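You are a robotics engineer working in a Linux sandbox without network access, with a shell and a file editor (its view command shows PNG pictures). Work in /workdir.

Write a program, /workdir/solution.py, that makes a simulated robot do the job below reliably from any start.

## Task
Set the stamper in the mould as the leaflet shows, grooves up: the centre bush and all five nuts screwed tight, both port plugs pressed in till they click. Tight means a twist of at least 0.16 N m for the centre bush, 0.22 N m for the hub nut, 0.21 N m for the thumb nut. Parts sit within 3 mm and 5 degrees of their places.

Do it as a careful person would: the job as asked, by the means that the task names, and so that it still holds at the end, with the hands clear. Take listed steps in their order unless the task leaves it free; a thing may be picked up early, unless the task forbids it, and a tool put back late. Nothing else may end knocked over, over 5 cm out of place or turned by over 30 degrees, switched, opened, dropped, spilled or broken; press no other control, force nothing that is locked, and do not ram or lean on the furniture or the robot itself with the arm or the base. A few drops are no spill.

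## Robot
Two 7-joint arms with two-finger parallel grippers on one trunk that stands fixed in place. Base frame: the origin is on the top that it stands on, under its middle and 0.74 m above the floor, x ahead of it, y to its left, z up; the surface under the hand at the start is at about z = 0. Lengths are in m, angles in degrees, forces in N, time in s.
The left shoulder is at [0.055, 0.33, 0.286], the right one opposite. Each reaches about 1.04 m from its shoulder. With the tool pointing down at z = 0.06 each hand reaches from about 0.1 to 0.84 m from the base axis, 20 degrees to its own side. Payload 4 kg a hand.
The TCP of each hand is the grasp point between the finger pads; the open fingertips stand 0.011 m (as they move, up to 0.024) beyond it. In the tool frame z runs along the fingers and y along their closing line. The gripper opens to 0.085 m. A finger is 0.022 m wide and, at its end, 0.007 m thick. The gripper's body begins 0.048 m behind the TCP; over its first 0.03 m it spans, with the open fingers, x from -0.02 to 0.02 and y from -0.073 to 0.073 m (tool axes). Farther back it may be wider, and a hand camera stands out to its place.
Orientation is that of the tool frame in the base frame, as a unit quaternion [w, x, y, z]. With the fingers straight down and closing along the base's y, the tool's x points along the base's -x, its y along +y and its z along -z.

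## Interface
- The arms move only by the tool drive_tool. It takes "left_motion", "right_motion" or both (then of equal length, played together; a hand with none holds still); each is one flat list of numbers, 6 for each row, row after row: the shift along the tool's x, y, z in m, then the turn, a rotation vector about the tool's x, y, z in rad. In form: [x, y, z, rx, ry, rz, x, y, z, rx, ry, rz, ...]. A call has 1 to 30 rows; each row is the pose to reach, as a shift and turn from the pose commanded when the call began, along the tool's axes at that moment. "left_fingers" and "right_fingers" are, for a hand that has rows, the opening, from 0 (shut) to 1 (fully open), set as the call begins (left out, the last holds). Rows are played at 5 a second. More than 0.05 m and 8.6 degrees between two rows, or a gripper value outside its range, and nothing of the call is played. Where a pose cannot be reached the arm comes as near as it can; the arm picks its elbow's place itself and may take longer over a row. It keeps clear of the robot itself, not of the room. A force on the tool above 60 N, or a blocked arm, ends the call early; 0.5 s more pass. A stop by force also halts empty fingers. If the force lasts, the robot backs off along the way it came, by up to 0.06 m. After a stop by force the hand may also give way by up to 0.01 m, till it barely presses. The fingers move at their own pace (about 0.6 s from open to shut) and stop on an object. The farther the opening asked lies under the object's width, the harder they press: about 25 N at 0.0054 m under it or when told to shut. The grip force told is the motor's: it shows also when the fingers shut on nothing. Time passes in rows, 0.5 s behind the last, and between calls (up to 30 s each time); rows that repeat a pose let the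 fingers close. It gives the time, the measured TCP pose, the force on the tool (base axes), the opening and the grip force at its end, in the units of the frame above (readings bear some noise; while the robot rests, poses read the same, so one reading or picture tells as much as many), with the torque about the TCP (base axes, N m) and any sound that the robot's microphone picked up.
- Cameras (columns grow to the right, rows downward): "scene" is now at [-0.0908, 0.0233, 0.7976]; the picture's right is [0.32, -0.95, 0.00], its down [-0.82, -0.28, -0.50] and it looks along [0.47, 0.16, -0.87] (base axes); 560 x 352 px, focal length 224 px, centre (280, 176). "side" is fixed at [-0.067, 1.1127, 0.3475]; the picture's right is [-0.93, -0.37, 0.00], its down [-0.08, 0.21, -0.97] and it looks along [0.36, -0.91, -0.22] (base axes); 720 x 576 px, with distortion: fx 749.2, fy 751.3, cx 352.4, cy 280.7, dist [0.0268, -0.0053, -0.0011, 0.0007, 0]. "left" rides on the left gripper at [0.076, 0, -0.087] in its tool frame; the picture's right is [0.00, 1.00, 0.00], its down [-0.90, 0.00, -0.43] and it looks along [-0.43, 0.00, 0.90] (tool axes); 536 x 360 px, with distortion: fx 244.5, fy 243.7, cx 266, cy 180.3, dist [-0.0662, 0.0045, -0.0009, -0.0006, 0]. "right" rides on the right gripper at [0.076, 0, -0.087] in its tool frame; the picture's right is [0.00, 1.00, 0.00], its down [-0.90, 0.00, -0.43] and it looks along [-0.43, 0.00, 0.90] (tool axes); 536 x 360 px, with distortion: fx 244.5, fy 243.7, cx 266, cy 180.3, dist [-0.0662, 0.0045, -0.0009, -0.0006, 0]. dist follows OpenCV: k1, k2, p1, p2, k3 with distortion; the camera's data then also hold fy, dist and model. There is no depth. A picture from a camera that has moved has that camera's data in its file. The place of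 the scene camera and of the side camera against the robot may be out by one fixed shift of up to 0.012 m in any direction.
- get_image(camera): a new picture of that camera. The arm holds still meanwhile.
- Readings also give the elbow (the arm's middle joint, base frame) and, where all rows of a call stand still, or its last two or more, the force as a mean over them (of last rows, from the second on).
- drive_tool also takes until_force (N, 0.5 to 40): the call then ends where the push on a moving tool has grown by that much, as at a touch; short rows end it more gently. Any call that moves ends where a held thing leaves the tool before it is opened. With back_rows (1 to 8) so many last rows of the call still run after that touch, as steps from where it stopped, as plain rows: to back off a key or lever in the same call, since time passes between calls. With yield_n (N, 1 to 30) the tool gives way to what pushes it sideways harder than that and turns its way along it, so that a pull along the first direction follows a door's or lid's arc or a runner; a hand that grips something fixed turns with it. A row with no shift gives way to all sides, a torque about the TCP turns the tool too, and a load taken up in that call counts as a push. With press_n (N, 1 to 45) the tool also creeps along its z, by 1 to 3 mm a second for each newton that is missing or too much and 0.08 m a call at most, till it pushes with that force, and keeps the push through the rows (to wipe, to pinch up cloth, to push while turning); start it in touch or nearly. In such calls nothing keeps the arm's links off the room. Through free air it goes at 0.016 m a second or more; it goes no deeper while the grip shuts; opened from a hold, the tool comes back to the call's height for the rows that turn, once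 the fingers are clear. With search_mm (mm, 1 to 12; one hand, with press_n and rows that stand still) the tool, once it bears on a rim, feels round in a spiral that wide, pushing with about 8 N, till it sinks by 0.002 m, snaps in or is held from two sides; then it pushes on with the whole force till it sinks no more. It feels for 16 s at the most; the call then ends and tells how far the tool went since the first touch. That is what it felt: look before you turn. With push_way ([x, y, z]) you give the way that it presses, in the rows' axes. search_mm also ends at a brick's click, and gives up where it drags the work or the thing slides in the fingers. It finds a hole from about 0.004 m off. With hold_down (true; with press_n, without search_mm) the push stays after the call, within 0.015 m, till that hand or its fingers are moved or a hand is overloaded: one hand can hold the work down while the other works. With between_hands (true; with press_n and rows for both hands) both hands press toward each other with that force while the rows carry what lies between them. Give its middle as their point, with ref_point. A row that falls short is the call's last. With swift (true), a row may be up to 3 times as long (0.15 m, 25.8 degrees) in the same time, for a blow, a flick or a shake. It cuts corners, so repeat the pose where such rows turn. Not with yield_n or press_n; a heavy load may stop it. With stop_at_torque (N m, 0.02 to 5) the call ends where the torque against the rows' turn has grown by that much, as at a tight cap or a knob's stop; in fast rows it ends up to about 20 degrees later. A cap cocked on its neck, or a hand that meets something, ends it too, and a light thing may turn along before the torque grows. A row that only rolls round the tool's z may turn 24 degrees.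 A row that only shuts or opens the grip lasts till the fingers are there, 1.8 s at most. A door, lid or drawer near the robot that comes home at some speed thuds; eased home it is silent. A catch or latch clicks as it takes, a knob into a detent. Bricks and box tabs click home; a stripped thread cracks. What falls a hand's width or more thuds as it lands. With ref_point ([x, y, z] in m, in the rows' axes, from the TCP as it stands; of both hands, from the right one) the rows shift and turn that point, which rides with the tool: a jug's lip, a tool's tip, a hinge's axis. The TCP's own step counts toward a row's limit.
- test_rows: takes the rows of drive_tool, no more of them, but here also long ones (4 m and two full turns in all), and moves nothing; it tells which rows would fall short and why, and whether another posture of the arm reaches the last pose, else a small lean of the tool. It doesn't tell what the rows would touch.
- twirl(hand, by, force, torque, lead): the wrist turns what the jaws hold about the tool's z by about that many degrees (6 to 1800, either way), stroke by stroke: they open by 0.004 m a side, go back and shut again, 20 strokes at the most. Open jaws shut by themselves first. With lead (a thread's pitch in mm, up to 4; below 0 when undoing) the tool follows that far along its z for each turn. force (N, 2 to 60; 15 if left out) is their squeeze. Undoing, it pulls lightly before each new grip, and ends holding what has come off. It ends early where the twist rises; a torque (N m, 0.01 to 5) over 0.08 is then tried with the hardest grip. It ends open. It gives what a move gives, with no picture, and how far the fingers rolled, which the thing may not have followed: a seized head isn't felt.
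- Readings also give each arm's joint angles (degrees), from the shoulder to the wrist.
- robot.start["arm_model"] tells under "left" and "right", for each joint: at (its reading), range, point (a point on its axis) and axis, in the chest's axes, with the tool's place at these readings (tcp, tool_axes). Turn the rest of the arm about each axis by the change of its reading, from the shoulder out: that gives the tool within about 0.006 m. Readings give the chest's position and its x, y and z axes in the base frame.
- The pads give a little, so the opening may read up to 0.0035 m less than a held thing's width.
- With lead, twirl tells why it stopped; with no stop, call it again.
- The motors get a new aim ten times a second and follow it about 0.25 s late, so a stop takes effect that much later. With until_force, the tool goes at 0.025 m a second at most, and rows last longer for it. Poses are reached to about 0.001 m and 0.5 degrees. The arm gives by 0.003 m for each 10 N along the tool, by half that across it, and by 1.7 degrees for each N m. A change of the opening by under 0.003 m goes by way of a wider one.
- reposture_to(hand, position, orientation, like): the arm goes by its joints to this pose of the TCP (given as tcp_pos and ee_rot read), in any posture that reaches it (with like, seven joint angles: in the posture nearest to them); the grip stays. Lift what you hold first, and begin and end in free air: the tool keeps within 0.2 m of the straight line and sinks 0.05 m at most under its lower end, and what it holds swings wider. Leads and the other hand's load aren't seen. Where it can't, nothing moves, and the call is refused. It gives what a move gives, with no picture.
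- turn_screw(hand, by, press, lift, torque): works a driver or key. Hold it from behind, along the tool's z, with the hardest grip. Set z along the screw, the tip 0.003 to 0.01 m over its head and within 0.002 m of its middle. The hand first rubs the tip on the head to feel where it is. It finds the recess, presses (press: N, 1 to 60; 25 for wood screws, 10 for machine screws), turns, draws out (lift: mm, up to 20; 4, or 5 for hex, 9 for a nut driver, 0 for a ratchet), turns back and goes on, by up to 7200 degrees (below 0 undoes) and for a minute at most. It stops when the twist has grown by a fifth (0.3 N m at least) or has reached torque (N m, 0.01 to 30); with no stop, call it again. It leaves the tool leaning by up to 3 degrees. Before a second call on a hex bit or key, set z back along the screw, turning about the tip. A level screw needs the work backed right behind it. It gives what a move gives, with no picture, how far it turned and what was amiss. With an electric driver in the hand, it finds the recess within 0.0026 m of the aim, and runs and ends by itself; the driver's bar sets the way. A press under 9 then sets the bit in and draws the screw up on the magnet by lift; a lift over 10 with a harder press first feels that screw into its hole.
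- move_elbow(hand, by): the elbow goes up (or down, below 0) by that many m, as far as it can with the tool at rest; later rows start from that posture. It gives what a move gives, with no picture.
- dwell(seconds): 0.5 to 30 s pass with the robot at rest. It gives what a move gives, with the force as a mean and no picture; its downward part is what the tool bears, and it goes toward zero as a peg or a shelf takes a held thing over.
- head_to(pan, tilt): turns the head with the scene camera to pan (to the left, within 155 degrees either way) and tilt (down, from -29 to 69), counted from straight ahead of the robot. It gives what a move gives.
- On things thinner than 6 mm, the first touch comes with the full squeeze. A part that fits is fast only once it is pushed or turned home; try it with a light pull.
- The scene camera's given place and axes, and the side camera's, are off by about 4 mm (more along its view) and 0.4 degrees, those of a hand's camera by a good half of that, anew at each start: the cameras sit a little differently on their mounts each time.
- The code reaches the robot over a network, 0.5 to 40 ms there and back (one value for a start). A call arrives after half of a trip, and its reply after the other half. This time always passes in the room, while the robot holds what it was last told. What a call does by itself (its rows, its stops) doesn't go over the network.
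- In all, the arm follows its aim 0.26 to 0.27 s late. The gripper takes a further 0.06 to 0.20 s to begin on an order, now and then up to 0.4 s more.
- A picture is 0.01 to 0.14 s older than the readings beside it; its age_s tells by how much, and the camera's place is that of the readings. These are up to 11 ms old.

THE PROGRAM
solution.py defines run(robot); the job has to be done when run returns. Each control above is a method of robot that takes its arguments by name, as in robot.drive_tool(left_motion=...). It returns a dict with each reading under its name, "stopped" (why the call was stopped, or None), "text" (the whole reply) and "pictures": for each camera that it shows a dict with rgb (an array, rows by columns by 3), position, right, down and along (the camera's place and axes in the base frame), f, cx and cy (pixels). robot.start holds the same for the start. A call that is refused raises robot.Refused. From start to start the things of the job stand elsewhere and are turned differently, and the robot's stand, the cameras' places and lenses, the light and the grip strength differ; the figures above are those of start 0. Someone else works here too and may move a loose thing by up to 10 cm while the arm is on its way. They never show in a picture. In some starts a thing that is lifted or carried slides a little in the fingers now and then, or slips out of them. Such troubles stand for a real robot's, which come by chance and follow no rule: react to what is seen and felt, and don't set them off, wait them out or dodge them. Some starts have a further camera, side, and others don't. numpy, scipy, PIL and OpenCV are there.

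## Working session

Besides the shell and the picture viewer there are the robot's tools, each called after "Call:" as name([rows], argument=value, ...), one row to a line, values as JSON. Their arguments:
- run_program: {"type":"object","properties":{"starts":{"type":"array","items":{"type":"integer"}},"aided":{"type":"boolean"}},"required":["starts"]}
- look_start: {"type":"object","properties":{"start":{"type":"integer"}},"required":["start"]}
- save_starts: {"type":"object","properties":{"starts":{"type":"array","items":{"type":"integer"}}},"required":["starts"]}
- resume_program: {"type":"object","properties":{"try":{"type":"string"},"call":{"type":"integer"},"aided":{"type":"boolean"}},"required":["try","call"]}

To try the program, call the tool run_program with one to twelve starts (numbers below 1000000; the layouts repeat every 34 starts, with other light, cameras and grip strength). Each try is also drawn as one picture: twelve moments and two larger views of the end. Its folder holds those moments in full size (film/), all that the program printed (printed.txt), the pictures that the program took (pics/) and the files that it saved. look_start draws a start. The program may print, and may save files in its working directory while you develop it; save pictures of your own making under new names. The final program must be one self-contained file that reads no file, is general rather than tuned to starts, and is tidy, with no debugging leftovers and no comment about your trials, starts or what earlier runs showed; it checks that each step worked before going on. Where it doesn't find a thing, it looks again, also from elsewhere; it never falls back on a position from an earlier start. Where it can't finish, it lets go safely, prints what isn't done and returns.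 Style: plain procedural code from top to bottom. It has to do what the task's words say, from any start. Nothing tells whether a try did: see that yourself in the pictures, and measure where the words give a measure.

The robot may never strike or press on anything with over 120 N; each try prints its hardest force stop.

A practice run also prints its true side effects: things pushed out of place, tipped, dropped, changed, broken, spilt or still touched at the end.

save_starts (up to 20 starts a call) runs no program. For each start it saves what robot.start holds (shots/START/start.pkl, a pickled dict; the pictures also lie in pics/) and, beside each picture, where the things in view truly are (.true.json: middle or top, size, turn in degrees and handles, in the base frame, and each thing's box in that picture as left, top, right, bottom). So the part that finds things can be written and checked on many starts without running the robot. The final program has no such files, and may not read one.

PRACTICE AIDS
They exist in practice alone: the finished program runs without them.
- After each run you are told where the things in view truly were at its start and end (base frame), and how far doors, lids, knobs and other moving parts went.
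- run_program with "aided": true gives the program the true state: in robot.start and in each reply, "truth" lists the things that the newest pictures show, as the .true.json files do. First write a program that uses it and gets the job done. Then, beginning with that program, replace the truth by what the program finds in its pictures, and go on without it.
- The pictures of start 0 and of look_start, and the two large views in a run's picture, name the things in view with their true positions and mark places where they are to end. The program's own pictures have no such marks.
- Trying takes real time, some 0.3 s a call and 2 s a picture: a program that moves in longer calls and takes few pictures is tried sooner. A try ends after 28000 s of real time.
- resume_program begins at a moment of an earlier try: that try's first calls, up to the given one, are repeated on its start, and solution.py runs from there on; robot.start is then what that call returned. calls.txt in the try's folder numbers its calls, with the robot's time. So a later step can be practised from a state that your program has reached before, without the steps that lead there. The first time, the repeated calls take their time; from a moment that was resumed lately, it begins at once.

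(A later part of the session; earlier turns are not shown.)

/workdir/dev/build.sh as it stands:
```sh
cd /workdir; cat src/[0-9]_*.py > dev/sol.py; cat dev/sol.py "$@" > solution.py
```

```bash
cd /workdir; cat src/1_models.py src/6_job.py
```

```text
"""Sets a stamper in its mould, step by step as the leaflet shows.

Lengths are in m and angles in degrees. A pose is a 4 x 4 matrix in the base frame; a thing's own
frame has its origin in the middle of its foot and z up.
"""
import functools
import itertools

import cv2
import numpy as np
from scipy.spatial.transform import Rotation

MM = 0.001
HANDS = ('left', 'right')
SIDE = {'left': 1, 'right': -1}
OTHER = {'left': 'right', 'right': 'left'}

# The robot
UPPER_ARM, FOREARM, WRIST_TO_TCP = 0.421, 0.314, 0.3095
FULL_GAP, PAD_HALF_WIDTH, PAD_LENGTH = 0.085, 0.011, 0.0375
CAMERA_MOUNT = np.array([[0, -0.90266, -0.43035, 0.0756],
                         [1, 0, 0, 0],
                         [0, -0.43035, 0.90266, -0.0869],
                         [0, 0, 0, 1]])

# The mould and the two trays, in their own frames (mm)
PLATE_TOP, PLATEN_TOP, STUD_TOP, TRAY_TOP = 28, 58, 82, 26
STUDS = [(82, 82), (-82, -82), (82, -82), (-82, 82)]
BOLTS = [(107, 45), (-107, -45), (107, -45), (-107, 45)]
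PILLAR_HOLES = [(85, 135), (85, -135)]
PORTS = {'red': (-45, 135), 'blue': (-45, -135)}
TRAY_SLOTS = {
    'sleeve tray': [('sleeve', x, 25, TRAY_TOP) for x in (-100, -50, 0, 50)]
                   + [('pin', -20, -25, 4), ('pillar', 100, -25, 8), ('pillar', 40, -25, 8)],
    'nut tray': [('thumb nut', x, 25, TRAY_TOP) for x in (100, 50, 0, -50)]}

# The parts (mm). profile: (radius, height) from foot to top; bore: radius of the hole along the
# axis; width: between the pads; zone: the heights between which the pads may lie; butt: the same two
# for fingers that come from the foot's side. levels: the foot's height in the mould where it meets the
# rim of its seat, where it is let go, and at home. thread: its lead, and the twist (N m) that is tight.
PLUG = dict(profile=[(4.3, 0), (4.3, 14), (11, 14), (11, 34)], bore=0, width=22, zone=(17, 34),
            levels=(28, 18, 14))
PARTS = {
    'bush': dict(profile=[(14.8, 0), (14.8, 30), (10.8, 30), (10.8, 54)], bore=4, colour='brass',
                 width=21.5, zone=(33, 54), butt=dict(width=29.5, zone=(0, 30)),
                 levels=(58, 33, 28), thread=(1.5, 0.16)),
    'stamper': dict(profile=[(100, 0), (100, 1), (18, 1), (18, 13)], bore=12, colour='steel',
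                    width=36, zone=(3.5, 13), levels=(82, 58, 58)),
    'hub nut': dict(profile=[(20, 0), (20, 14)], bore=12, colour='black',
                    width=40, zone=(3, 14), levels=(82, 76, 71), thread=(1.5, 0.22)),
    'pin': dict(profile=[(2, 0), (3.5, 3), (3.5, 73), (2, 76)], bore=0, colour='glint',
                width=7, zone=(50, 73), levels=(85, 41, 28)),
    'sleeve': dict(profile=[(9, 0), (9, 31)], bore=5, colour='black',
                   width=18, zone=(12, 31), levels=(82, 28, 28)),
    'ring': dict(profile=[(106, 0), (106, 12)], bore=88, colour='orange',
                 width=41.5, zone=(2.5, 12), levels=(82, 59, 59)),
    'thumb nut': dict(profile=[(8.5, 0), (8.5, 5), (14, 5), (14, 16)], bore=4.5, colour='brass',
                      width=27.5, zone=(3, 16), levels=(83, 79, 71), thread=(1.25, 0.21)),
    'pillar': dict(profile=[(6.5, 0), (6.5, 18), (11, 18), (11, 87), (8, 90)], bore=0, colour='gleam',
                   width=22, zone=(45, 86), levels=(28, 10, 10)),
    'red plug': dict(PLUG, colour='red'),
    'blue plug': dict(PLUG, colour='blue')}
RODS, WIDE = ('pin', 'pillar'), ('stamper', 'ring')
TWO_WAY = ('hub nut', 'pin', 'sleeve')  # both their ends are alike

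# The leaflet's steps in their order: a part and its place in the mould
STEPS = ([(kind, (0, 0)) for kind in ('bush', 'stamper', 'hub nut', 'pin')]
         + [('sleeve', stud) for stud in STUDS] + [('ring', (0, 0))]
         + [('thumb nut', stud) for stud in STUDS] + [('pillar', hole) for hole in PILLAR_HOLES]
         + [(f'{colour} plug', port) for colour, port in PORTS.items()])

# How well a thing must match a picture to be beyond doubt, to be believed, and to be worth a thought
CLEAR_MATCH, GOOD_MATCH, FAIR_MATCH = 0.7, 0.57, 0.35

# What the program knows as it goes: the robot, its last readings, both hands and the things found.
state = {}


# ---------------------------------------------------------------------------------------------
# Poses and shapes
# ---------------------------------------------------------------------------------------------

def shift(x=0.0, y=0.0, z=0.0):
    """A pure shift; arrays give a stack of poses."""
    x, y, z = np.broadcast_arrays(x, y, z)
    pose = np.tile(np.eye(4), x.shape + (1, 1))
    pose[..., 0, 3], pose[..., 1, 3], pose[..., 2, 3] = x, y, z
    return pose


def turn(axis, angle):
    """A pure turn about 'x', 'y' or 'z'; an array gives a stack of poses."""
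    i, j = {'x': (1, 2), 'y': (2, 0), 'z': (0, 1)}[axis]
    pose = np.tile(np.eye(4), np.shape(angle) + (1, 1))
    pose[..., i, i] = pose[..., j, j] = cos(angle)
    pose[..., j, i], pose[..., i, j] = sin(angle), -sin(angle)
    return pose


def sin(angle):
    return np.sin(np.radians(angle))


def cos(angle):
    return np.cos(np.radians(angle))


def angle_of(y, x):
    return np.degrees(np.arctan2(y, x))


def wrap(angle):
    return (angle + 180) % 360 - 180


def length(vectors):
    return np.sqrt(dot(vectors, vectors))


def unit(vectors):
    return vectors / (length(vectors)[..., None] + 1e-12)


def dot(a, b):
    return np.einsum('...i,...i', a, b)


def inverse(pose):
    return np.linalg.inv(pose)


def rotated(pose, vectors):
    return vectors @ np.swapaxes(pose[..., :3, :3], -1, -2)


def placed(pose, points):
    """Points given in a frame (or in each of a stack of frames), in the frame around it."""
    return rotated(pose, np.atleast_2d(points)) + pose[..., None, :3, 3]


def nudge(step):
    """The pose for a shift (m) and a rotation vector (rad), six numbers in all."""
    pose = shift(*step.T[:3])
    pose[..., :3, :3] = Rotation.from_rotvec(step[..., 3:]).as_matrix()
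    return pose


def tilt_of(pose):
    return np.degrees(np.arccos(np.clip(pose[..., 2, 2], -1, 1)))


def yaw_of(pose):
    return angle_of(pose[..., 1, 0], pose[..., 0, 0])


def angle_between(a, b):
    trace = (a[..., :3, :3] * b[..., :3, :3]).sum((-1, -2))
    return np.degrees(np.arccos(np.clip((trace - 1) / 2, -1, 1)))


def attitude(azimuth, lean=0.0, roll=0.0):
    """A tool that points down, its camera toward azimuth; lean swings the camera upward."""
    return turn('z', azimuth) @ turn('x', roll) @ turn('y', -np.asarray(lean)) @ turn('x', 180)


def grid(*axes):
    return [values.ravel() for values in np.meshgrid(*axes, indexing='ij')]


def circle(x, y, z, radius, count=16):
    """Points of a level circle given in mm, each with its tangent: count x 6, in m."""
    a = np.arange(count) * 360 / count
    points = np.c_[x + radius * cos(a), y + radius * sin(a), np.full(count, z)] * MM
    return np.c_[points, -sin(a), cos(a), np.zeros(count)]


def line(start, end, count):
    """Points of a straight line given in mm, each with its tangent."""
    start, way = np.array(start, float), np.subtract(end, start)
    points = start + way * (np.arange(count)[:, None] + 0.5) / count
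    return np.c_[points * MM, np.tile(unit(way), (count, 1))]


def rectangle(half_x, half_y, z, pitch):
    corners = [(half_x, half_y, z), (-half_x, half_y, z), (-half_x, -half_y, z), (half_x, -half_y, z)]
    return np.vstack([line(corners[i - 1], corners[i], int(2 * (half_x if i % 2 else half_y) / pitch))
                      for i in range(4)])


def drum(x, y, radius, low, high):
    count = 12 if radius < 30 else 32
    return np.vstack([circle(x, y, z, radius, count)[:, :3] for z in (low, high)])


def block(xs, ys, zs):
    return np.column_stack(grid(xs, ys, zs)) * MM


def height_of(kind):
    return PARTS[kind]['profile'][-1][1] * MM


def radius_of(kind):
    return max(radius for radius, _ in PARTS[kind]['profile']) * MM


def end_for_end(kind):
    """A part turned over about its middle, in its own frame."""
    return shift(z=height_of(kind)) @ turn('y', 180)


def is_lying(kind, pose):
    return 20 < tilt_of(pose) < 160 and kind not in WIDE


def middle_of(thing):
    return placed(thing['pose'], [0, 0, height_of(thing['kind']) / 2])[0]


def top_of(thing):
    return placed(thing['pose'], np.vstack(pieces(thing['kind'])))[:, 2].max()


@functools.lru_cache
def pieces(kind):
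    """A thing's body as convex pieces, each given by its corner points."""
    if kind == 'mould':
        return ([block((-120, 120), (-160, 160), (0, PLATE_TOP)), drum(0, 0, 86, 0, PLATEN_TOP)]
                + [drum(x, y, 4, 0, STUD_TOP) for x, y in STUDS] + [drum(x, y, 6, 0, PLATE_TOP + 3) for x, y in BOLTS])
    if kind in TRAY_SLOTS:
        pegs = [drum(x, y, 2.5, 0, TRAY_TOP + 6) for _, x, y, z in TRAY_SLOTS[kind] if z == TRAY_TOP]
        return [block((-130, 130), (-52, 52), (0, TRAY_TOP))] + pegs
    if kind == 'leaflet':  # it leans back from its foot
        return [block((8 * i - 4, 200), (-360, 280), (0, 16 * i + 16)) for i in range(18)]
    if kind == 'stamper stand':
        return [drum(0, 0, 60, 0, 8), drum(0, 0, 45, 0, 44), drum(0, 0, 10, 0, 51)]
    if kind == 'ring stand':
        return [block((-20, 20), (-54, 54), (0, 8))] + [block((-100, 100), (y, y + 16), (0, 25)) for y in (-70, 54)]
    if kind == 'ring':
        band = np.stack([circle(0, 0, z, r, 32)[:, :3] for r in (88, 106) for z in (0, 12)], 1)
        return ([np.vstack([band[i - 1], band[i]]) for i in range(32)]
                + [drum(x, y, 13.5, 0, 12) for x, y in STUDS])
    profile = PARTS[kind]['profile']
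    return [np.vstack([drum(0, 0, r0, z0, z0), drum(0, 0, r1, z1, z1)])
            for (r0, z0), (r1, z1) in zip(profile, profile[1:]) if z1 > z0]


def fingertip(gap):
    """How far the fingertips stand beyond the TCP at this opening."""
    return np.sqrt(0.0575 ** 2 - (gap / 2 - 0.0057) ** 2) - 0.0331


@functools.lru_cache
def hand_pieces(gap):
    """The hand as convex pieces in the tool frame, each given by points over its skin."""
    tip, pad = fingertip(gap) / MM, gap / 2 / MM
    # Each piece runs between two sections (z, half of x, least y, most y) and has that many layers.
    finger = [((tip, 11, pad, pad + 7.5), (tip - 38, 11, pad, pad + 7.5), 6),
              ((tip - 6, 7, pad + 7, pad + 9), (tip - 38, 8, pad + 7, pad + 19), 5),
              ((tip - 37, 14, pad, pad + 20), (tip - 52, 19, pad, pad + 32), 3),
              ((tip - 52, 19, pad, pad + 32), (-85, 20, 8, 70), 4)]
    body = [((-50, 20, 0, 30), (-85, 30, 0, 40), 3),
            ((-85, 42, 0, 42), (-350, 44, 0, 44), 12)]
    result = []
    for first, last, layers in finger + body:
        points = np.vstack([block(np.linspace(-x, x, 4), np.linspace(y0, y1, 2 if y1 - y0 < 25 else 4), z)
                            for z, x, y0, y1 in np.linspace(first, last, layers)])
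        result += [points, points * [1, -1, 1]]
    return result + [block((45, 70, 98), (-25, 0, 25), (-78, -100, -125))]


def hand_points(gaps):
    """Points over the hand's skin at each of these openings."""
    return np.vstack([piece for gap in gaps for piece in hand_pieces(gap)])


# ---------------------------------------------------------------------------------------------
# The job
# ---------------------------------------------------------------------------------------------

def wake_up(robot):
    state.clear()
    state.update(robot=robot, readings=robot.start, things=[], clicks=0)
    state['mould'] = add_thing('mould')
    for hand in HANDS:
        shoulder = np.array(robot.start['arm_model'][hand]['point'][0]) * [1, 1, 0] + robot.start['chest position']
        state[hand] = {'shoulder': shoulder, 'camera error': np.eye(4), 'load': None, 'parked': False}
        take_over_pose(hand, 0.001)
        state[hand]['bias'] = reading(hand, 'tcp_pos') - state[hand]['pose'][:3, 3]
    for hand in sorted(HANDS, key=lambda hand: -SIDE[hand] * state[hand]['pose'][1, 3]):
        park(hand)


def is_at(part, seat, play):
    """Whether the part is known to stand in the seat, or up to `play` higher."""
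    if not part['sure']:
        return False
    off = inverse(seat) @ part['pose']
    x, y, z = middle_of(dict(part, pose=off)) - [0, 0, height_of(part['kind']) / 2]
    turned = part['kind'] == 'ring' and abs((yaw_of(off) + 45) % 90 - 45) > 2
    lean = 1.5 if part['kind'] in WIDE else 8
    return np.hypot(x, y) < 0.003 and -0.003 < z < play + 0.0025 and tilt_of(off) < lean and not turned


def glance(hand, part, seat):
    """Sees from where the hand is whether the part stands about in the seat."""
    pose, score = match([snap(hand)], model_of(part), seat, (1, 1, 3, 1.5, 1.5, 0.5))
    part.update(pose=pose, sure=score > GOOD_MATCH)


def install(part, place):
    """Does one step of the leaflet, from wherever the part is and wherever it may get to."""
    kind = part['kind']
    rim, rest, home = state['mould']['pose'] @ shift(*np.multiply(place, MM), np.multiply(PARTS[kind]['levels'], MM))
    play, clicks = rest[2, 3] - home[2, 3], state['clicks']
    for _ in range(30):
        if not (part['sure'] and part['pose'] is not None or seek(part)):
            raise RuntimeError(f'the {kind} is nowhere within sight and reach')
        if not is_at(part, home, play):
            hand = move(part, like_poses(kind, rest), rim[2, 3] - rest[2, 3])
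            if hand is None:
                continue
            if kind != 'pin':
                glance(hand, part, rest)
                part['sure'] = is_at(part, home, play)
                if not part['sure']:
                    continue
        part.update(pose=rest, sure=False)
        if 'thread' in PARTS[kind] and not (screw_tight(part, home) and press_home(part, home, 4)):
            continue
        if kind == 'pin' and not press_home(part, home, 4):
            continue
        if 'plug' in kind and not (press_home(part, home, 25) and state['clicks'] > clicks):
            continue
        part.update(pose=home, done=True)
        return
    raise RuntimeError(f'the {kind} does not go home')


def next_part(kind):
    """One of the parts of that kind that are not yet in the mould."""
    return next(part for part in state['things'] if part['kind'] == kind and not part['done'])


def withdraw(hand):
    """Sets down whatever the hand still holds, and takes the arm clear of the bench."""
    if holds(hand):
        set_down(hand)
    if state[hand]['load']:
        let_go(hand)
    if not state[hand]['parked']:
        park(hand)


def run(robot):
    to_do = list(STEPS)
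    try:
        wake_up(robot)
        survey(find_mould())
        while to_do:
            kind, place = to_do[0]
            install(next_part(kind), place)
            to_do.pop(0)
    except (RuntimeError, robot.Refused) as trouble:
        print(f'Stopped: {trouble}.')
    for hand in HANDS:
        try:
            withdraw(hand)
        except (RuntimeError, robot.Refused) as trouble:
            print(f'The {hand} hand stays where it is: {trouble}.')
    print('Not done: ' + ', '.join(kind for kind, _ in to_do) + '.' if to_do else 'The stamper is set.')
```

```bash
cd /workdir; d=$(ls -d */030*127* 2>/dev/null || find . -maxdepth 2 -name '030*127*'); echo $d; ls $d/film | head -20; ls $d/../ | grep 030 | head -30
```

```text
runs/030_start127
00_0s.png
01_56s.png
02_91s.png
03_178s.png
04_355s.png
05_605s.png
06_838s.png
07_1151s.png
08_1473s.png
09_1867s.png
10_2210s.png
11_2672s.png
030_start124
030_start125
030_start126
030_start127
030_start128
030_start129
030_start130
030_start131
030_start132
030_start133
```

```bash
cd /workdir; ls runs/030_start127 | grep -v '^v[0-9]' | head -20; cat dev/pv.py; sed -n 1,60p dev/off.py
```

```text
calls.txt
film
film.png
log.txt
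pics
printed.txt
rd.txt
solution.py
# usage: pv.py run:start:n0:n1:x,y,z ... : best crops around a point among views n0..n1
from off import *
o=dict(a.split('=') for a in sys.argv[1:] if '=' in a); ims=[]
for a in sys.argv[1:]:
    if '=' in a: continue
    r,s,n0,n1,p=a.split(':'); p=np.array(p.split(','),float)*MM
    V=[lv(f) for f in sorted(glob.glob(f'/workdir/runs/{r}_start{s}/v*.pkl')) if int(n0)<=int(f[-8:-4])<=int(n1)]
    V=sorted([v for v in V if sample(v['free'],project(v,p[None]))[0]],key=lambda v:length(v['pose'][:3,3]-p))
    for v in (V*3)[:int(o.get('k',3))]: ims.append(draw(v,[],float(o.get('s',1.4)),(project(v,p[None])[0],int(o.get('r',75))),False))
tile(ims,int(o.get('n',6)))
import sys,pickle,glob,json,time; sys.path.insert(0,'/workdir/dev')
from sol import *
import sol, geo
np.set_printoptions(precision=2,suppress=True,linewidth=200)
def reset():
    state.clear(); state['things']=[]; state['mould']=add_thing('mould')
    for h in HANDS: state[h]={'shoulder':np.array([.06,.33*SIDE[h],.286]),'camera error':np.eye(4),'load':None}
    for h in HANDS: state[h]['pose']=from_polar(h,[.42,105*SIDE[h],.28,0,0,0])
def draw(view,items,sc=2,crop=None,mask=True):
    im=view['picture']['rgb'][...,::-1].copy()
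    if mask: im[cv2.morphologyEx(view['free'],cv2.MORPH_GRADIENT,np.ones((2,2)))>0]=(255,128,0)
    im=cv2.resize(im,None,fx=sc,fy=sc,interpolation=cv2.INTER_CUBIC)
    for i,(kind,pose) in enumerate(items):
        for u in project(view,placed(pose,outline(kind,eye_in(view,pose))[:,:3])): cv2.circle(im,tuple(int(v) for v in ((u+.5)*sc-.5)*16),16,[(0,255,0),(255,0,255),(0,255,255)][i%3],-1,cv2.LINE_AA,4)
    if crop is not None:
        c,r=crop; im=cv2.getRectSubPix(im,(int(2*r*sc),int(2*r*sc)),(float(c[0]*sc),float(c[1]*sc)))
    return im
def tile(ims,n,f='/tmp/m.png'):
    h=max(i.shape[0] for i in ims); w=max(i.shape[1] for i in ims); W=np.zeros((h*-(-len(ims)//n),w*n,3),np.uint8)
    for k,i in enumerate(ims): W[h*(k//n):h*(k//n)+i.shape[0],w*(k%n):w*(k%n)+i.shape[1]]=i
    cv2.imwrite(f,W)
reset()
def lv(f,things=True):
    d=pickle.load(open(f,'rb')); d['picture']['rgb']=cv2.imdecode(d['png'],1)[...,::-1].copy(); state[d['hand']]['camera error']=d['err']
    if things: state['things']=[{'sure':False,'done':False,'tray':None,'missed at':[],'not at':[]}|t for t in d['things']]; state['mould']=state['things'][0]
    v=hand_view(d['hand'],d['picture'],d['gap']); v['d']=d; return v
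NAMES={'bush':'centre bush','stamper':'nickel stamper','hub nut':'hub nut','pin':'centre pin','sleeve':'spacer sleeve','ring':'clamp ring','thumb nut':'thumb nut','pillar':'guide pillar','red plug':'red port plug','blue plug':'blue port plug'}
def terr(T,k,P):
    c=middle_of(dict(kind=k,pose=P)); T=[t for t in T if t['name']==NAMES[k]]
    if not T: return f'{c*1000} tilt {tilt_of(P):.0f}'
    t=min(T,key=lambda t:length(t['centre']-c)); return f"{np.round((c-t['centre'])*1000,1)} tilt {tilt_of(P):.0f}/{t['tilt']}"
```

```bash
cd /workdir; ls runs/030_start127/v*.pkl | awk -F'v' '{print $NF}' | tr -d '.pkl' | awk '$1>=905 && $1<=935' | tr '\n' ' '; cd dev; sh build.sh >/dev/null; python3 pv.py 030:127:905:935:443,-150,65 k=6 r=90 s=1.6 n=3
```

```text
0909 0912 0915 0919 0925 0928 0931 0934 
```

View /tmp/m.png

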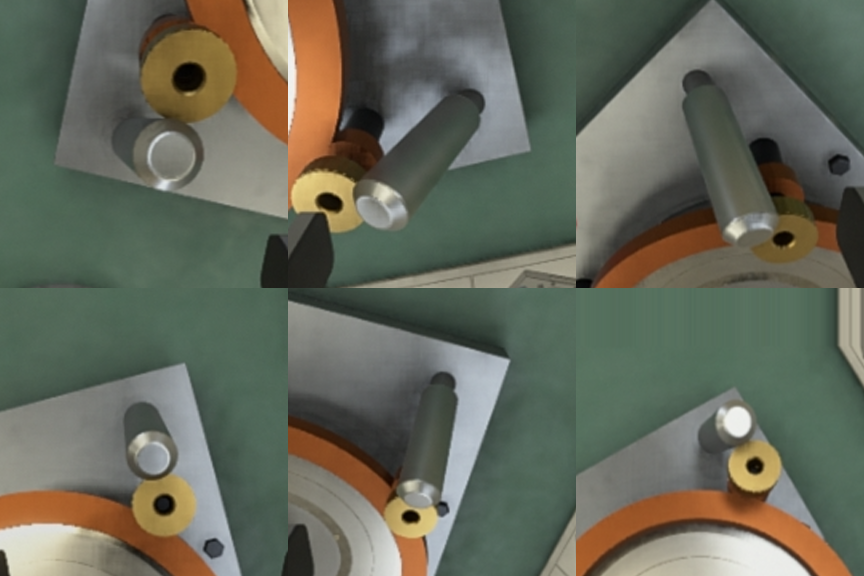

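```bash
cd /workdir; cat src/3_vision.py
```

```text
# ---------------------------------------------------------------------------------------------
# Pictures
# ---------------------------------------------------------------------------------------------

def ramp(values, zero, one):
    return np.clip((values - zero) / (one - zero), 0, 1)


def colour_maps(smooth):
    """How much each pixel looks like each material, in per cent. The green mat gives the colour balance."""
    level = np.log(smooth + 6)
    red, green, blue = np.moveaxis(level, 2, 0)
    on_mat = (green - red > 0.08) & (green > blue) & (smooth[..., 1] > 50)
    mat = np.median(level[on_mat], 0) if on_mat.mean() > 0.02 else np.log([94, 113, 96])
    red, green, blue = np.moveaxis(level - mat, 2, 0)
    warm, cool, light = red - green - 0.21, blue - green - 0.1, np.max([red, green, blue], 0)
    hue, chroma = angle_of(cool, warm), np.hypot(warm, cool)
    maps = {'mat': ramp(warm, -0.07, -0.13) * ramp(cool, 0.12, 0.04) * ramp(light, -1.3, -0.9),
            'red': ramp(chroma, 0.3, 0.5) * ramp(abs(hue), 30, 20),
            'blue': ramp(chroma, 0.3, 0.45) * ramp(abs(hue - 128), 42, 30),
            'orange': ramp(chroma, 0.3, 0.45) * ramp(abs(hue + 40), 21, 14),
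            'brass': ramp(chroma, 0.25, 0.4) * ramp(abs(hue + 82), 32, 24)}
    grey = (1 - maps['mat']) * ramp(chroma, 0.45, 0.3)
    maps.update(black=grey * ramp(light, 0.2, -0.4), pale=grey * ramp(light, 0.05, 0.35),
                steel=grey * ramp(light, -0.8, -0.4))
    for name, width in (('glint', 11), ('gleam', 23)):
        # A stripe narrower than so many pixels: a highlight or, amid glare, a shade.
        highlight, shade = [cv2.morphologyEx(green, way, np.ones((width, width)))
                            for way in (cv2.MORPH_TOPHAT, cv2.MORPH_BLACKHAT)]
        highlight += shade * maps['steel'] * ramp(green + shade, 0.45, 0.6)
        maps[name] = ramp(cv2.dilate(highlight, np.ones((3, 3))), 0.004 * width, 0.015 * width)
    return {name: (100 * values + 0.5).astype(np.uint8) for name, values in maps.items()}


def edge_map(smooth):
    """At each pixel a complex number: how clear an edge is there (0 to 1), at twice its normal's angle."""
    level = np.sqrt(smooth + 6)
    slopes = cv2.Scharr(level, -1, 1, 0, scale=1 / 32) + 1j * cv2.Scharr(level, -1, 0, 1, scale=1 / 32)
    strength = (abs(slopes) ** 2).sum(-1)
    floor = 3 * np.median(strength) + 0.5 * cv2.GaussianBlur(strength, (0, 0), 3) + 0.005
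    return (slopes ** 2).sum(-1) / (strength + floor)


def make_view(picture, pose):
    """A picture with its camera's pose and the maps that things are matched against."""
    smooth = cv2.GaussianBlur(picture['rgb'].astype(np.float32), (0, 0), 0.7)
    view = dict(picture=picture, pose=pose, smooth=smooth, maps=colour_maps(smooth), edges=edge_map(smooth))
    view['free'] = np.pad(np.ones(np.subtract(smooth.shape[:2], 6), np.uint8), 3)
    return view


def hand_view(hand, picture, gap):
    view = make_view(picture, camera_pose(picture) @ state[hand]['camera error'])
    view['tool'] = tool_pose(picture)
    for piece in hand_pieces(gap)[:8] + [block((-20, 20), (-30, 30), (-50, -70))]:
        corners = project(view, placed(view['tool'], piece[piece[:, 2] > -0.076]))
        cv2.fillConvexPoly(view['free'], cv2.convexHull(corners.round().astype(np.int32)), 0)
    view['free'] = cv2.erode(view['free'], np.ones((5, 5), np.uint8))
    return view


def snap(hand):
    picture = state['robot'].get_image(camera=hand)['pictures'][hand]
    return hand_view(hand, picture, reading(hand, 'finger_gap'))


def project(view, points):
    """Pixels of points in the base frame."""
    picture = view['picture']
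    seen = (points - view['pose'][:3, 3]) @ view['pose'][:3, :3]
    depth = np.maximum(seen[..., 2], 0.5 * length(seen[..., :2]) + 1e-6)
    x, y = seen[..., 0] / depth, seen[..., 1] / depth
    k1, k2, p1, p2 = picture.get('dist', np.zeros(4))[:4]
    square = x * x + y * y
    gain = 1 + square * (k1 + square * k2)
    x, y = (x * gain + 2 * p1 * x * y + p2 * (square + 2 * x * x),
            y * gain + 2 * p2 * x * y + p1 * (square + 2 * y * y))
    return np.stack([picture['f'] * x + picture['cx'], picture.get('fy', picture['f']) * y + picture['cy']], -1)


def sample(image, pixels):
    pixels = (pixels + 0.5).astype(int)
    return image[pixels[..., 1].clip(0, image.shape[0] - 1), pixels[..., 0].clip(0, image.shape[1] - 1)]


# ---------------------------------------------------------------------------------------------
# How the things look: their edges, and places on and beside them whose colour is known
# ---------------------------------------------------------------------------------------------

def covered(kind, eye, points, grow, behind_too=False):
    """Whether a round part, grown by so many mm, lies between the eye and each point."""
    hit = np.zeros(len(points), bool)
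    way = points - eye + 1e-9
    profile = PARTS[kind]['profile']
    for (r0, z0), (r1, z1) in zip(profile, profile[1:]):
        if z1 - z0 > max(0, -2 * grow):
            ends = (np.array([[z0 - grow], [z1 + grow]]) * MM - eye[2]) / way[:, 2]
            near, far = ends.min(0).clip(0), ends.max(0).clip(None, np.inf if behind_too else 1)
            share = (-(way[:, :2] @ eye[:2]) / dot(way[:, :2], way[:, :2])).clip(near, far)
            hit |= (near < far) & (length(eye[:2] + share[:, None] * way[:, :2]) < (min(r0, r1) + grow) * MM)
    return hit


def outline(kind, eye):
    """The edges of a thing that show from the eye, as points with tangents, in its own frame."""
    if kind == 'mould':
        edges = [rectangle(120, 160, PLATE_TOP, 12)]
        edges += [circle(x, y, PLATE_TOP, r, n) for x, y in PORTS.values() for r, n in ((16, 24), (4.7, 10))]
        edges += [circle(x, y, PLATE_TOP, 7.5) for x, y in PILLAR_HOLES]
        if not any(thing['kind'] == 'stamper' and thing['done'] for thing in state['things']):
            edges += [circle(0, 0, PLATEN_TOP, 86, 48), circle(0, 0, PLATEN_TOP, 15.6)]
        return np.vstack(edges)
    if kind == 'leaflet':
        return line((0, -170, 2), (0, 110, 2), 40)
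    if kind in TRAY_SLOTS:
        return rectangle(130, 52, TRAY_TOP, 6)
    if kind == 'ring':
        outer = circle(0, 0, 12, 106, 96)
        lugs = np.vstack([circle(x, y, 12, 13.5, 24) for x, y in STUDS])
        return np.vstack([outer[abs(abs(outer[:, 0]) - abs(outer[:, 1])) > 0.02], circle(0, 0, 12, 88, 72),
                          lugs[length(lugs[:, :2]) > 0.109]] + [circle(x, y, 12, 5.2, 12) for x, y in STUDS])
    profile, bore = PARTS[kind]['profile'], PARTS[kind]['bore']
    edges = [circle(0, 0, z, r, int(np.clip(2 * r, 8, 72))) for r, z in profile]
    if bore:
        edges += [circle(0, 0, z, bore, 16) for z in (0, profile[-1][1])]
    for (r0, z0), (r1, z1) in zip(profile, profile[1:]):
        if z1 - z0 >= 5 and length(eye[:2]) > r0 * MM:
            spread = np.degrees(np.arccos(r0 * MM / length(eye[:2])))
            for a in angle_of(eye[1], eye[0]) + np.array([spread, -spread]):
                edges.append(line((r0 * cos(a), r0 * sin(a), z0), (r1 * cos(a), r1 * sin(a), z1),
                                  int((z1 - z0) / 4)))
    edges = np.vstack(edges)
    return edges[~covered(kind, eye, edges[:, :3], -0.05)]


@functools.lru_cache
def innards(kind):
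    """Points well within a round part."""
    profile = PARTS[kind]['profile']
    return np.vstack([circle(0, 0, z, 0.75 * r0, 6)[:, :3] for (r0, z0), (_, z1) in zip(profile, profile[1:])
                      for z in np.arange(z0 + 2, z1 - 1, max(4, (z1 - z0) / 9))])


def streaks(kind):
    """Lengthwise streaks within a rod, as points with tangents, and the same past both its ends."""
    within = np.c_[innards(kind), np.tile([0, 0, 1], (len(innards(kind)), 1))]
    past, half = within.copy(), height_of(kind) / 2
    past[:, 2] = half + 0.6 * (within[:, 2] - half) + np.sign(within[:, 2] - half) * (half + 0.003)
    return within, past


def probes(kind, eye):
    """Groups of points in a thing's frame: (points, material, weight). The weights add up to 1 at best."""
    if kind == 'mould':
        return ([(circle(x, y, PLATE_TOP, 10, 8), colour, 0.25) for colour, (x, y) in PORTS.items()]
                + [(rectangle(110, 150, PLATE_TOP, 30), 'mat', -0.5), (rectangle(135, 175, 14, 30), 'mat', 0.5)])
    if kind == 'leaflet':
        return [(line((x, -170, z), (x, 110, z), 20), colour, 0.5) for x, z, colour in ((-6, 0, 'mat'), (4, 6, 'pale'))]
    if kind in TRAY_SLOTS:
        part, *_ = TRAY_SLOTS[kind][0]
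        row = np.vstack([circle(x, y, z + 14, 5, 4) for _, x, y, z in TRAY_SLOTS[kind][:4]])
        return [(rectangle(124, 46, TRAY_TOP, 18), 'pale', 0.5), (rectangle(138, 60, TRAY_TOP, 18), 'pale', -0.5),
                (rectangle(138, 60, 14, 30), 'mat', 0.2), (row, PARTS[part]['colour'], 0.3)]
    if kind == 'ring':
        return [(circle(0, 0, 10, 97, 32), 'orange', 0.6),
                (np.vstack([circle(x * 1.04, y * 1.04, 10, 6, 4) for x, y in STUDS]), 'orange', 0.4)]
    if kind == 'stamper':
        return [(circle(0, 0, 1, 93, 32), 'mat', -1), (circle(0, 0, 1, 107, 32), 'mat', 0.6),
                (circle(0, 0, 1, 65, 16), 'steel', 0.4)]
    colour = PARTS[kind]['colour']
    if kind in RODS:
        return [(line((0, 0, 4), (0, 0, height_of(kind) / MM - 4), 18), colour, 1)]
    middle = np.array([0, 0, height_of(kind) / 2])
    across = unit(np.cross(eye - middle, [1e-3, 0, 1]))
    upward = unit(np.cross(across, eye - middle))
    a, b = grid(*[np.arange(-0.06, 0.06, 0.004)] * 2)
    points = middle + a[:, None] * across + b[:, None] * upward
    beside = points[covered(kind, eye, points, 5, True) & ~covered(kind, eye, points, 1.5, True)]
    return [(innards(kind), colour, 1), (beside, colour, -1)]


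# ---------------------------------------------------------------------------------------------
# Matching things to pictures
# ---------------------------------------------------------------------------------------------

def scenery(*without):
    """What may bear or hide a thing: the relief with and without the wide parts, which overhang."""
    wide = [thing for thing in state['things'] if thing['kind'] in WIDE]
    return relief([0], *without, keep_out=False) + relief([0], *without, *wide, keep_out=False)


def blocked(scene, points):
    under_top, under_floor = [height_at(heights, points) - points[..., 2] for heights in scene]
    return (under_floor > 0.001) | (abs(under_top - 0.004) < 0.003)


def model_of(thing):
    """A thing as it is matched: its kind, and the scenery round it."""
    return thing['kind'], scenery(thing)


def eye_in(view, pose):
    return placed(inverse(pose), view['pose'][:3, 3])[0]


def in_sight(view, scene, points):
    """Whether the scenery leaves the line of sight to each point clear."""
    rays = points[:, None] + unit(view['pose'][:3, 3] - points)[:, None] * np.arange(0.003, 0.12, 0.004)[:, None]
    return ~blocked(scene, rays).any(1)


def unhidden(view, scene, pose, points):
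    return points[in_sight(view, scene, placed(pose, points[:, :3]))]


def edges_shown(view, model, pose):
    return unhidden(view, model[1], pose, outline(model[0], eye_in(view, pose)))


def edge_pixels(view, pose, edges):
    """Where the edges lie in the base frame and in the picture, and their normals in the picture."""
    points = placed(pose, edges[:, :3])
    pixels = project(view, points)
    tangents = unit(project(view, points + 1e-4 * rotated(pose, edges[:, 3:])) - pixels)
    return points, pixels, tangents[..., ::-1] * [1, -1]


def colour_score(views, model, poses, typical):
    """For each of a stack of poses near the typical one, how well the colours fit the thing there."""
    score = 0
    for same in zip(*[probes(model[0], eye_in(view, typical)) for view in views]):
        total = count = 0
        for view, (points, colour, weight) in zip(views, same):
            shown = unhidden(view, model[1], typical, points) if weight == 1 else points
            pixels = project(view, placed(poses, shown[:, :3]))
            free = sample(view['free'], pixels)
            total += weight / 100 * (sample(view['maps'][colour], pixels) * free).sum(-1) / max(len(shown), 6)
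            count += free.sum(-1) / max(len(shown), 6)
        score += total / np.maximum(count, 0.6)
    return score


def edge_score(views, model, poses, typical, lines=None):
    """For each of a stack of poses near the typical one, how well the thing's edges, or other lines, show there."""
    total = count = 0
    for view in views:
        edges = edges_shown(view, model, typical) if lines is None else unhidden(view, model[1], typical, lines)
        _, pixels, normals = edge_pixels(view, poses, edges)
        free = sample(view['free'], pixels)
        total += ((sample(view['edges'], pixels) * (normals @ [1, -1j]) ** 2).real * free).sum(-1)
        count += free.sum(-1)
    return total / (count + 6)


def likeness(views, model, poses, typical):
    """Polished steel has no colour of its own; lying, it shines in streaks that run its length and no farther."""
    kind, edges = model[0], edge_score(views, model, poses, typical)
    if kind not in RODS:
        return 0.7 * edges + 0.3 * colour_score(views, model, poses, typical)
    if not is_lying(kind, typical):
        return edges
    within, past = [edge_score(views, model, poses, typical, lines) for lines in streaks(kind)]
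    shine = np.minimum(1, 0.4 + colour_score(views, model, poses, typical))
    return shine * (0.7 * edges + 0.8 * within - 0.6 * np.maximum(past, 0))


def measure_edges(view, model, pose, reach):
    """Seeks each edge of the thing across itself, so many pixels either way.

    Gives the points found, how their pixels move with them, how far off they are, and how many
    points were in view.
    """
    points, pixels, normals = edge_pixels(view, pose, edges_shown(view, model, pose))
    if not len(points):
        return points, points, np.zeros(0), 0
    steps = np.arange(-reach - 0.5, reach + 0.51, 0.25)
    spots = (pixels[:, None] + normals[:, None] * steps[:, None]).astype(np.float32)
    colours = cv2.remap(view['smooth'], spots[..., 0], spots[..., 1], cv2.INTER_CUBIC)
    slope, steps = length(colours[:, 4:] - colours[:, :-4]), steps[2:-2]
    before, here, after = slope[:, :-2], slope[:, 1:-1], slope[:, 2:]
    peaks = here * ((here >= before) & (here > after)) * sample(view['free'], spots[:, 3:-3])
    best = np.arange(len(points)), np.argmax(peaks * np.exp(-(steps[1:-1] / reach) ** 2), 1)
    bend = np.minimum(before[best] - 2 * here[best] + after[best], -1e-6)
    offsets = steps[1:-1][best[1]] + 0.125 * (before[best] - after[best]) / bend
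    in_view = sample(view['free'], pixels) > 0
    found = in_view & (peaks[best] > 4)
    moves = np.stack([dot(project(view, points + step) - pixels, normals) for step in 1e-5 * np.eye(3)], 1) / 1e-5
    return points[found], moves[found], offsets[found], in_view.sum()


def sensitivity(frame, points, moves):
    """How the edges move in the picture as the points shift along and turn about a frame's axes."""
    return np.c_[moves @ frame[:3, :3], np.cross(points - frame[:3, 3], moves) @ frame[:3, :3]]


def robust_step(matrix, offsets, spread, so_far, scale):
    """The step that best explains the offsets, heedless of strays, given how far it is likely to go."""
    matrix, weights = matrix * spread, 1 / (1 + (offsets / (3 * scale)) ** 2)
    for _ in range(6):
        step = np.linalg.solve((matrix.T * weights) @ matrix + np.eye(len(spread)),
                               (matrix.T * weights) @ offsets - so_far / (spread + 1e-12))
        weights = 1 / (1 + ((offsets - matrix @ step) / scale) ** 2) ** 2
    return step * spread


def match(views, model, pose, spread, frame=None):
    """Lays a thing on what the pictures show near a pose: by trial first, then edge on edge.

    spread tells how far it may be out, along (mm) and about (degrees) the axes of the frame.
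    Gives the pose and how good the match is, from 0 to 1.
    """
    if frame is None:
        frame = shift(*placed(pose, [0, 0, height_of(model[0]) / 2 if model[0] in PARTS else 0])[0])
    spread, start = np.r_[np.multiply(spread[:3], MM), np.radians(spread[3:])], inverse(frame) @ pose
    best = np.zeros((1, 6))
    for width, steps in zip((1, 0.5, 0.25, 0.12), np.random.default_rng(0).standard_normal((4, 400, 6))):
        steps = np.vstack([best, np.resize(best, steps.shape) + width * steps])
        poses = frame @ nudge(steps * spread) @ start
        scores = likeness(views, model, poses, poses[0]) - 0.006 * dot(steps, steps * (spread > 0))
        best = steps[np.argsort(-scores)[:10]]
    total = best[0] * spread
    for reach in (3, 2, 1.5, 1.5):
        pose = frame @ nudge(total) @ start
        points, moves, offsets, in_view = zip(*[measure_edges(view, model, pose, reach) for view in views])
        matrix, offsets = sensitivity(frame, np.vstack(points), np.vstack(moves)), np.concatenate(offsets)
        step = robust_step(matrix, offsets, spread, total, reach / 2)
        total += step
    pose = frame @ nudge(total) @ start
    fit = (abs(offsets - matrix @ step) < 0.7).sum() / (sum(in_view) + 6)
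    return pose, 0.3 * fit + likeness(views, model, pose, pose)


def calibrate(views, model, mould):
    """Finds how a hand's camera sits on its mount, and the mould, from views of it from all round."""
    spread = np.array([20, 20, 0, 0, 0, 50, 5, 5, 5, 8, 8, 8]) * MM
    cameras, start, total = [view['pose'] for view in views], mould, np.zeros(12)
    for reach in (10, 8, 6, 4, 3, 2, 1.5, 1.5):
        found = [measure_edges(view, model, mould, reach) for view in views]
        matrix = np.vstack([np.c_[sensitivity(mould, points, moves), -sensitivity(view['pose'], points, moves)]
                            for view, (points, moves, _, _) in zip(views, found)])
        offsets = np.concatenate([offsets for _, _, offsets, _ in found])
        step = robust_step(matrix, offsets, spread, total, reach / 2)
        total += step
        mould = start @ nudge(total[:6])
        for view, camera in zip(views, cameras):
            view['pose'] = camera @ nudge(total[6:])
    fit = (abs(offsets - matrix @ step) < 0.7).sum() / max(sum(count for *_, count in found), 200)
    return nudge(total[6:]), mould, fit


def showing(views, scene, points):
    """The views that show some of the points: the most of them and from the nearest first."""
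    worth = [(shows(view, scene, points) / length(points - view['pose'][:3, 3])).sum() for view in views]
    return [views[i] for i in np.argsort(worth)[::-1] if worth[i] > 0]


def tiles_of(spots, size, sorts=0):
    """The spots' indices in groups of neighbours of one level and one sort."""
    keys = np.c_[spots / [size, size, 0.005], np.broadcast_to(sorts, len(spots))]
    tiles = np.unique(np.round(keys), axis=0, return_inverse=True)[1].ravel()
    return [np.flatnonzero(tiles == tile) for tile in np.unique(tiles)]


def best_first(found):
    return sorted(found, key=lambda entry: -entry[1])


def shows(view, scene, points, margin=0):
    """Whether each point shows in the view, by so many pixels within its free field."""
    shown = sample(cv2.erode(view['free'], np.ones((2 * margin + 1,) * 2)), project(view, points)) > 0
    shown[shown] = in_sight(view, scene, points[shown])
    return shown


def coloured(views, scene, points, colour):
    """Whether that colour is at or next to each point in a fair share of the views that show it."""
    hue = count = 0
    for view in views:
        shown = shows(view, scene, points)
        hue += shown / 100 * sample(cv2.dilate(view['maps'][colour], np.ones((7, 7))), project(view, points))
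        count += shown
    return hue > 0.5 * np.maximum(count, 1.6)


def grain_at(views, scene, points, blur):
    """At each point a complex number: how well the edges round it run one way, at twice that way's yaw."""
    grain = count = 0
    for view in views:
        shown, pixels = shows(view, scene, points), project(view, points)
        real, imaginary = [sample(cv2.GaussianBlur(edges, (0, 0), blur), pixels)
                           for edges in (view['edges'].real, view['edges'].imag)]
        ahead = unit(project(view, points + [MM, 0, 0]) - pixels) @ [1, 1j]
        grain -= shown * (real - 1j * imaginary) * ahead ** 2
        count += shown
    return grain / np.maximum(count, 1.3)


def sweep_large(views, thing, stations, yaws, spread):
    """The likeliest poses of a large flat thing, turned at one of the stations, each with its match, best first."""
    model, found = model_of(thing), []
    for tile in tiles_of(stations[:, :3, 3] * [1, 1, 0.25], 0.12):
        near = showing(views, model[1], stations[tile, :3, 3].mean(0) + circle(0, 0, 30, 110)[:, :3])
        if near:
            poses = np.concatenate(stations[tile] @ turn('z', yaws)[:, None])
            scores = colour_score(near[:3], model, poses, poses[len(tile) // 2])
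            found += [(poses[i], scores[i], near[:5]) for i in np.argsort(-scores)[:2]]
    return best_first(match(near, model, pose, spread) for pose, _, near in best_first(found)[:6])


def sweep_wide(views, part, spots):
    """The likeliest poses of the stamper or the ring: level at any height or, once lost, aslant on the relief."""
    kind, spread = part['kind'], (8, 8, 8, 6, 6, 4)
    yaws = np.arange(0, 90 if kind == 'ring' else 1, 8)
    level = np.concatenate([above(shift(*spots.T), z) for z in np.arange(0.005, 0.09, 0.02)])
    found = sweep_large(views, part, level, yaws, spread)
    if 'last seen' in part and len(spots):
        heights, = relief([0.006], part, keep_out=False)
        underside = np.vstack([circle(0, 0, 0, r, r // 2)[:, :3] for r in range(94, PARTS[kind]['bore'] + 5, -12)])
        slopes = turn('x', np.arange(-40, 41, 5))[:, None] @ turn('y', np.arange(-40, 41, 5))
        aslant = []
        for poses in shift(*spots.T)[:, None] @ np.concatenate(slopes):
            lifts = -headroom(heights, poses, underside)
            aslant.append(above(poses[lifts.argmin()], lifts.min()))
        found += sweep_large(views, part, np.array(aslant), yaws, spread)
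    return best_first(found)


def resting_poses(kind):
    """The ways that a small part can rest with its middle over the origin: upright, upside down, lying."""
    height = height_of(kind)
    lying = shift(z=radius_of(kind)) @ turn('z', np.arange(0, 360, 10 if height > 0.06 else 20)) @ turn('y', 90)
    return np.concatenate([[np.eye(4), end_for_end(kind)], lying @ shift(z=-height / 2)])


def laid_on(heights, kind, spots, yaws):
    """Poses in which a part that points that way, its middle over a spot, bears on the relief with both halves.

    Gives a stack for each slope at which it can.
    """
    height, (radii, levels) = height_of(kind), np.multiply(PARTS[kind]['profile'], MM).T
    along = np.linspace(0, height, 32)
    keel = np.c_[np.interp(along, levels, radii), 0 * along, along]
    slopes = turn('y', np.arange(30, 151, 10)) @ shift(z=-height / 2)
    poses = shift(*spots.T[:2]) @ turn('z', yaws) @ slopes[:, None]
    lifts = np.array([-headroom(heights, poses, half) for half in np.split(keel, 2)])
    steady = np.ptp(lifts, axis=0) < 0.07 * height
    return [stack[able] for stack, able in zip(above(poses, lifts.max(0)), steady) if able.any()]


def seats_of(kind):
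    """Where a part of that kind may stand in a hole or on a peg, in the mould and in the trays."""
    seats = [(state['mould'], *place, PARTS[kind]['levels'][1]) for part, place in STEPS if part == kind]
    seats += [(tray, *slot) for tray in state['things'] for part, *slot in TRAY_SLOTS.get(tray['kind'], [])
              if part == kind and tray['pose'] is not None]
    return [thing['pose'] @ shift(*np.multiply(place, MM)) for thing, *place in seats]


def match_resting(views, model, pose):
    """Matches a part that may lie anyhow near the pose, but is not sunk into what bears it, nor is a stud."""
    kind, (_, floor) = model
    level = kind in RODS and abs(tilt_of(pose) - 90) < 3
    pose, score = match(views, model, pose, (3, 3, 0.7, 1, 1, 6) if level else (3, 3, 4, 6, 6, 6))
    if kind in TWO_WAY and tilt_of(pose) > 90:
        pose = pose @ end_for_end(kind)
    studs = placed(state['mould']['pose'], np.pad(STUDS, ((0, 0), (0, 1))) * MM)
    if kind == 'pin' and not is_lying(kind, pose) and length((studs - pose[:3, 3])[:, :2]).min() < 0.006:
        score = 0
    body = placed(pose, np.vstack(pieces(kind)))
    sunk = height_at(floor, body).min() - body[:, 2].min()
    return above(pose, sunk if 0 < sunk < 0.004 else 0), score - ramp(body[:, 2].min(), -0.003, -0.02)


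def vacant(part, points):
    """Whether each point is clear of the part's twins, and of the places where it was sought by hand in vain."""
    taken = [middle_of(other) for other in state['things']
             if other['kind'] == part['kind'] and other is not part and other['pose'] is not None]
    taken = np.reshape(taken + part['not at'], (-1, 3))
    return (length((points[..., None, :] - taken)[..., :2]) > max(0.015, 1.7 * radius_of(part['kind']))).all(-1)


def likely_poses(views, model, heights, spots):
    """Stacks of like poses in which a small part may rest on the relief at the spots, going by colour or grain."""
    kind, scene = model
    spots, ways = np.c_[spots[:, :2], height_at(heights, spots)], (0, 180)[kind in TWO_WAY:]
    levels = min(radius_of(kind), height_of(kind) / 2) + np.arange(0, 0.25 * height_of(kind), 0.007)
    if kind not in RODS:
        spots = spots[np.any([coloured(views, scene, spots + [0, 0, z], PARTS[kind]['colour']) for z in levels], 0)]
        for tile in tiles_of(spots, 0.04):
            lying = [laid_on(heights, kind, spots[tile], yaw + way) for yaw in range(0, 180, 20) for way in ways]
            yield sum(lying, list(shift(*spots[tile].T) @ resting_poses(kind)[:2, None]))
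        return
    for tile in tiles_of(spots, 0.06):
        yield [shift(*spots[tile].T)]
    grains = np.array([grain_at(views, scene, spots + [0, 0, z], 1.5 + 300 * radius_of(kind)) for z in levels])
    grain = np.take_along_axis(grains, abs(grains).argmax(0)[None], 0)[0]
    spots, yaws = spots[abs(grain) > 0.25], np.angle(grain[abs(grain) > 0.25], deg=True) / 2
    for tile in tiles_of(spots, 0.06, yaws / 30):
        yield sum([laid_on(heights, kind, spots[tile], yaws[tile] + way) for way in ways], [])


def sweep_small(views, part, spots):
    """The likeliest poses of a small part on whatever lies at the spots, each with its match, best first."""
    model = kind, (top, floor) = model_of(part)
    spots, found = spots[vacant(part, spots)], []
    overhung = height_at(widened(top - floor, height_of(kind) / 2), spots) > 0
    for heights, area in ((top, spots), (floor, spots[overhung])):
        for stacks in filter(len, likely_poses(views, model, heights, area)):
            near = showing(views, model[1], placed(stacks[0], [0, 0, height_of(kind) / 2])[:, 0])[:4] or views[:1]
            scores = [likeness(near, model, poses, poses[len(poses) // 2]) for poses in stacks]
            found += best_first((poses[score.argmax()], score.max()) for poses, score in zip(stacks, scores))[:3]
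    seats = [seat for seat in seats_of(kind) if (length(spots[:, :2] - seat[:2, 3]) < 0.004).any()]
    return best_first(match_resting(showing(views, model[1], placed(pose, innards(kind)))[:4] or views, model, pose)
                      for pose in [pose for pose, _ in best_first(found)[:10]] + seats)


def sweep_tumbled(views, part, point):
    """The likeliest poses of a small part that is propped or wedged anyhow, its middle near the point.

    With such freedom a match comes more easily, so it counts for less; the less, the more it is within other things.
    """
    model = kind, scene = model_of(part)
    middles, found = shift(*(block(*[np.arange(-9, 10, 3)] * 3) + point).T), []
    for tilt in range(15, 91 if kind in TWO_WAY else 180, 15):
        for yaw in np.linspace(0, 360, int(24 * sin(tilt)) + 1, endpoint=False):
            poses = middles @ turn('z', yaw) @ turn('y', tilt) @ shift(z=-height_of(kind) / 2)
            scores = likeness(views, model, poses, poses[len(poses) // 2])
            found.append((poses[scores.argmax()], scores.max()))
    found = [match_resting(views, model, pose) for pose, _ in best_first(found)[:5]]
    return [(pose, score - 0.1 - blocked(scene, placed(pose, innards(kind))).mean()) for pose, score in found]
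```

```bash
cd /workdir; cat dev/t16.py
```

```text
# dry plan/drag on logged cases: run:start:n:kind
from eps import *
from lay import dry,seat_of
import lay
sol.lower=lambda *a,**k:'t'; sol.rise=lambda *a,**k:None
def gl(hand,goal,*a,**k): state['stroke']=goal[:3,3]-state[hand]['pose'][:3,3]
sol.glide=gl; sol.drive=lambda *a,**k:None
CASES='024:56:1125:blue_plug 024:35:959:pillar 024:48:364:pin 024:66:478:sleeve 024:66:499:sleeve 024:59:247:bush 024:65:987:pillar'.split()
def case(c):
    f='/tmp/case_%s.pkl'%c
    if not os.path.exists(f):
        reset(); r,s,n,k=c.split(':'); k=k.replace('_',' ')
        E=[e for e in episodes([f'{r}_start{s}'],[k]) if e[2]=='examine']; name,k,w,fs,st=min(E,key=lambda e:abs(int(e[0].split(':')[2])-int(n)))
        S=[]
        for g in sorted(glob.glob(f'/workdir/runs/{r}_start{s}/v*.pkl')):
            d=pickle.load(open(g,'rb'))
            if d['tag']: break
            S.append(lv(g,False))
        V,part,T=load(k,fs)
        if not any(t['kind']=='leaflet' for t in state['things']):
            state['leaflet']=add_thing('leaflet',state['mould']['pose']@shift(x=.16)); find_leaflet(S[6:])
        R=sweep_part(V,part,aim(V),.04); part['pose'],sc=best_first(R+sweep_tumbled(V,part,middle_of(dict(part,pose=R[0][0]))))[0]
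        print(name,'%.2f'%sc,terr(V[-1]['d']['truth'],k,part['pose']))
        pickle.dump((state['things'],part),open(f,'wb'))
    reset(); state['things'],part=pickle.load(open(f,'rb')); state['mould']=state['things'][0]; part['missed at']=[]
    for h in HANDS: state[h]['parked']=True
    return part
if __name__=='__main__':
  for c in sys.argv[1:] or CASES:
    part=case(c); k=part['kind']; pl=[p for q,p in STEPS if q==k][sum(t['kind']==k and t['done'] for t in state['things'])%len([p for q,p in STEPS if q==k])]
    print(c,'rel',placed(inverse(state['mould']['pose']),middle_of(part))[0]*1000,'axis',part['pose'][:3,2],end=' ')
    for n in range(4):
        t=time.time(); P=part['pose']
        r=dry(part,seat_of(k,pl)); print(r,'%.0fs'%(time.time()-t),end=' '); part['pose']=P
        if 'NONE' not in r: break
        if not drag(part): print(' NODRAG',end=''); break
        s=state['stroke']; ac=unit(np.cross(part['pose'][:3,2],[0,0,1]))*is_lying(k,part['pose']); s=s-ac*(s@ac)/2; part['pose']=shift(*s)@part['pose']; print((s[:2]*1000).round(),end=' ')
    print(flush=True)
```

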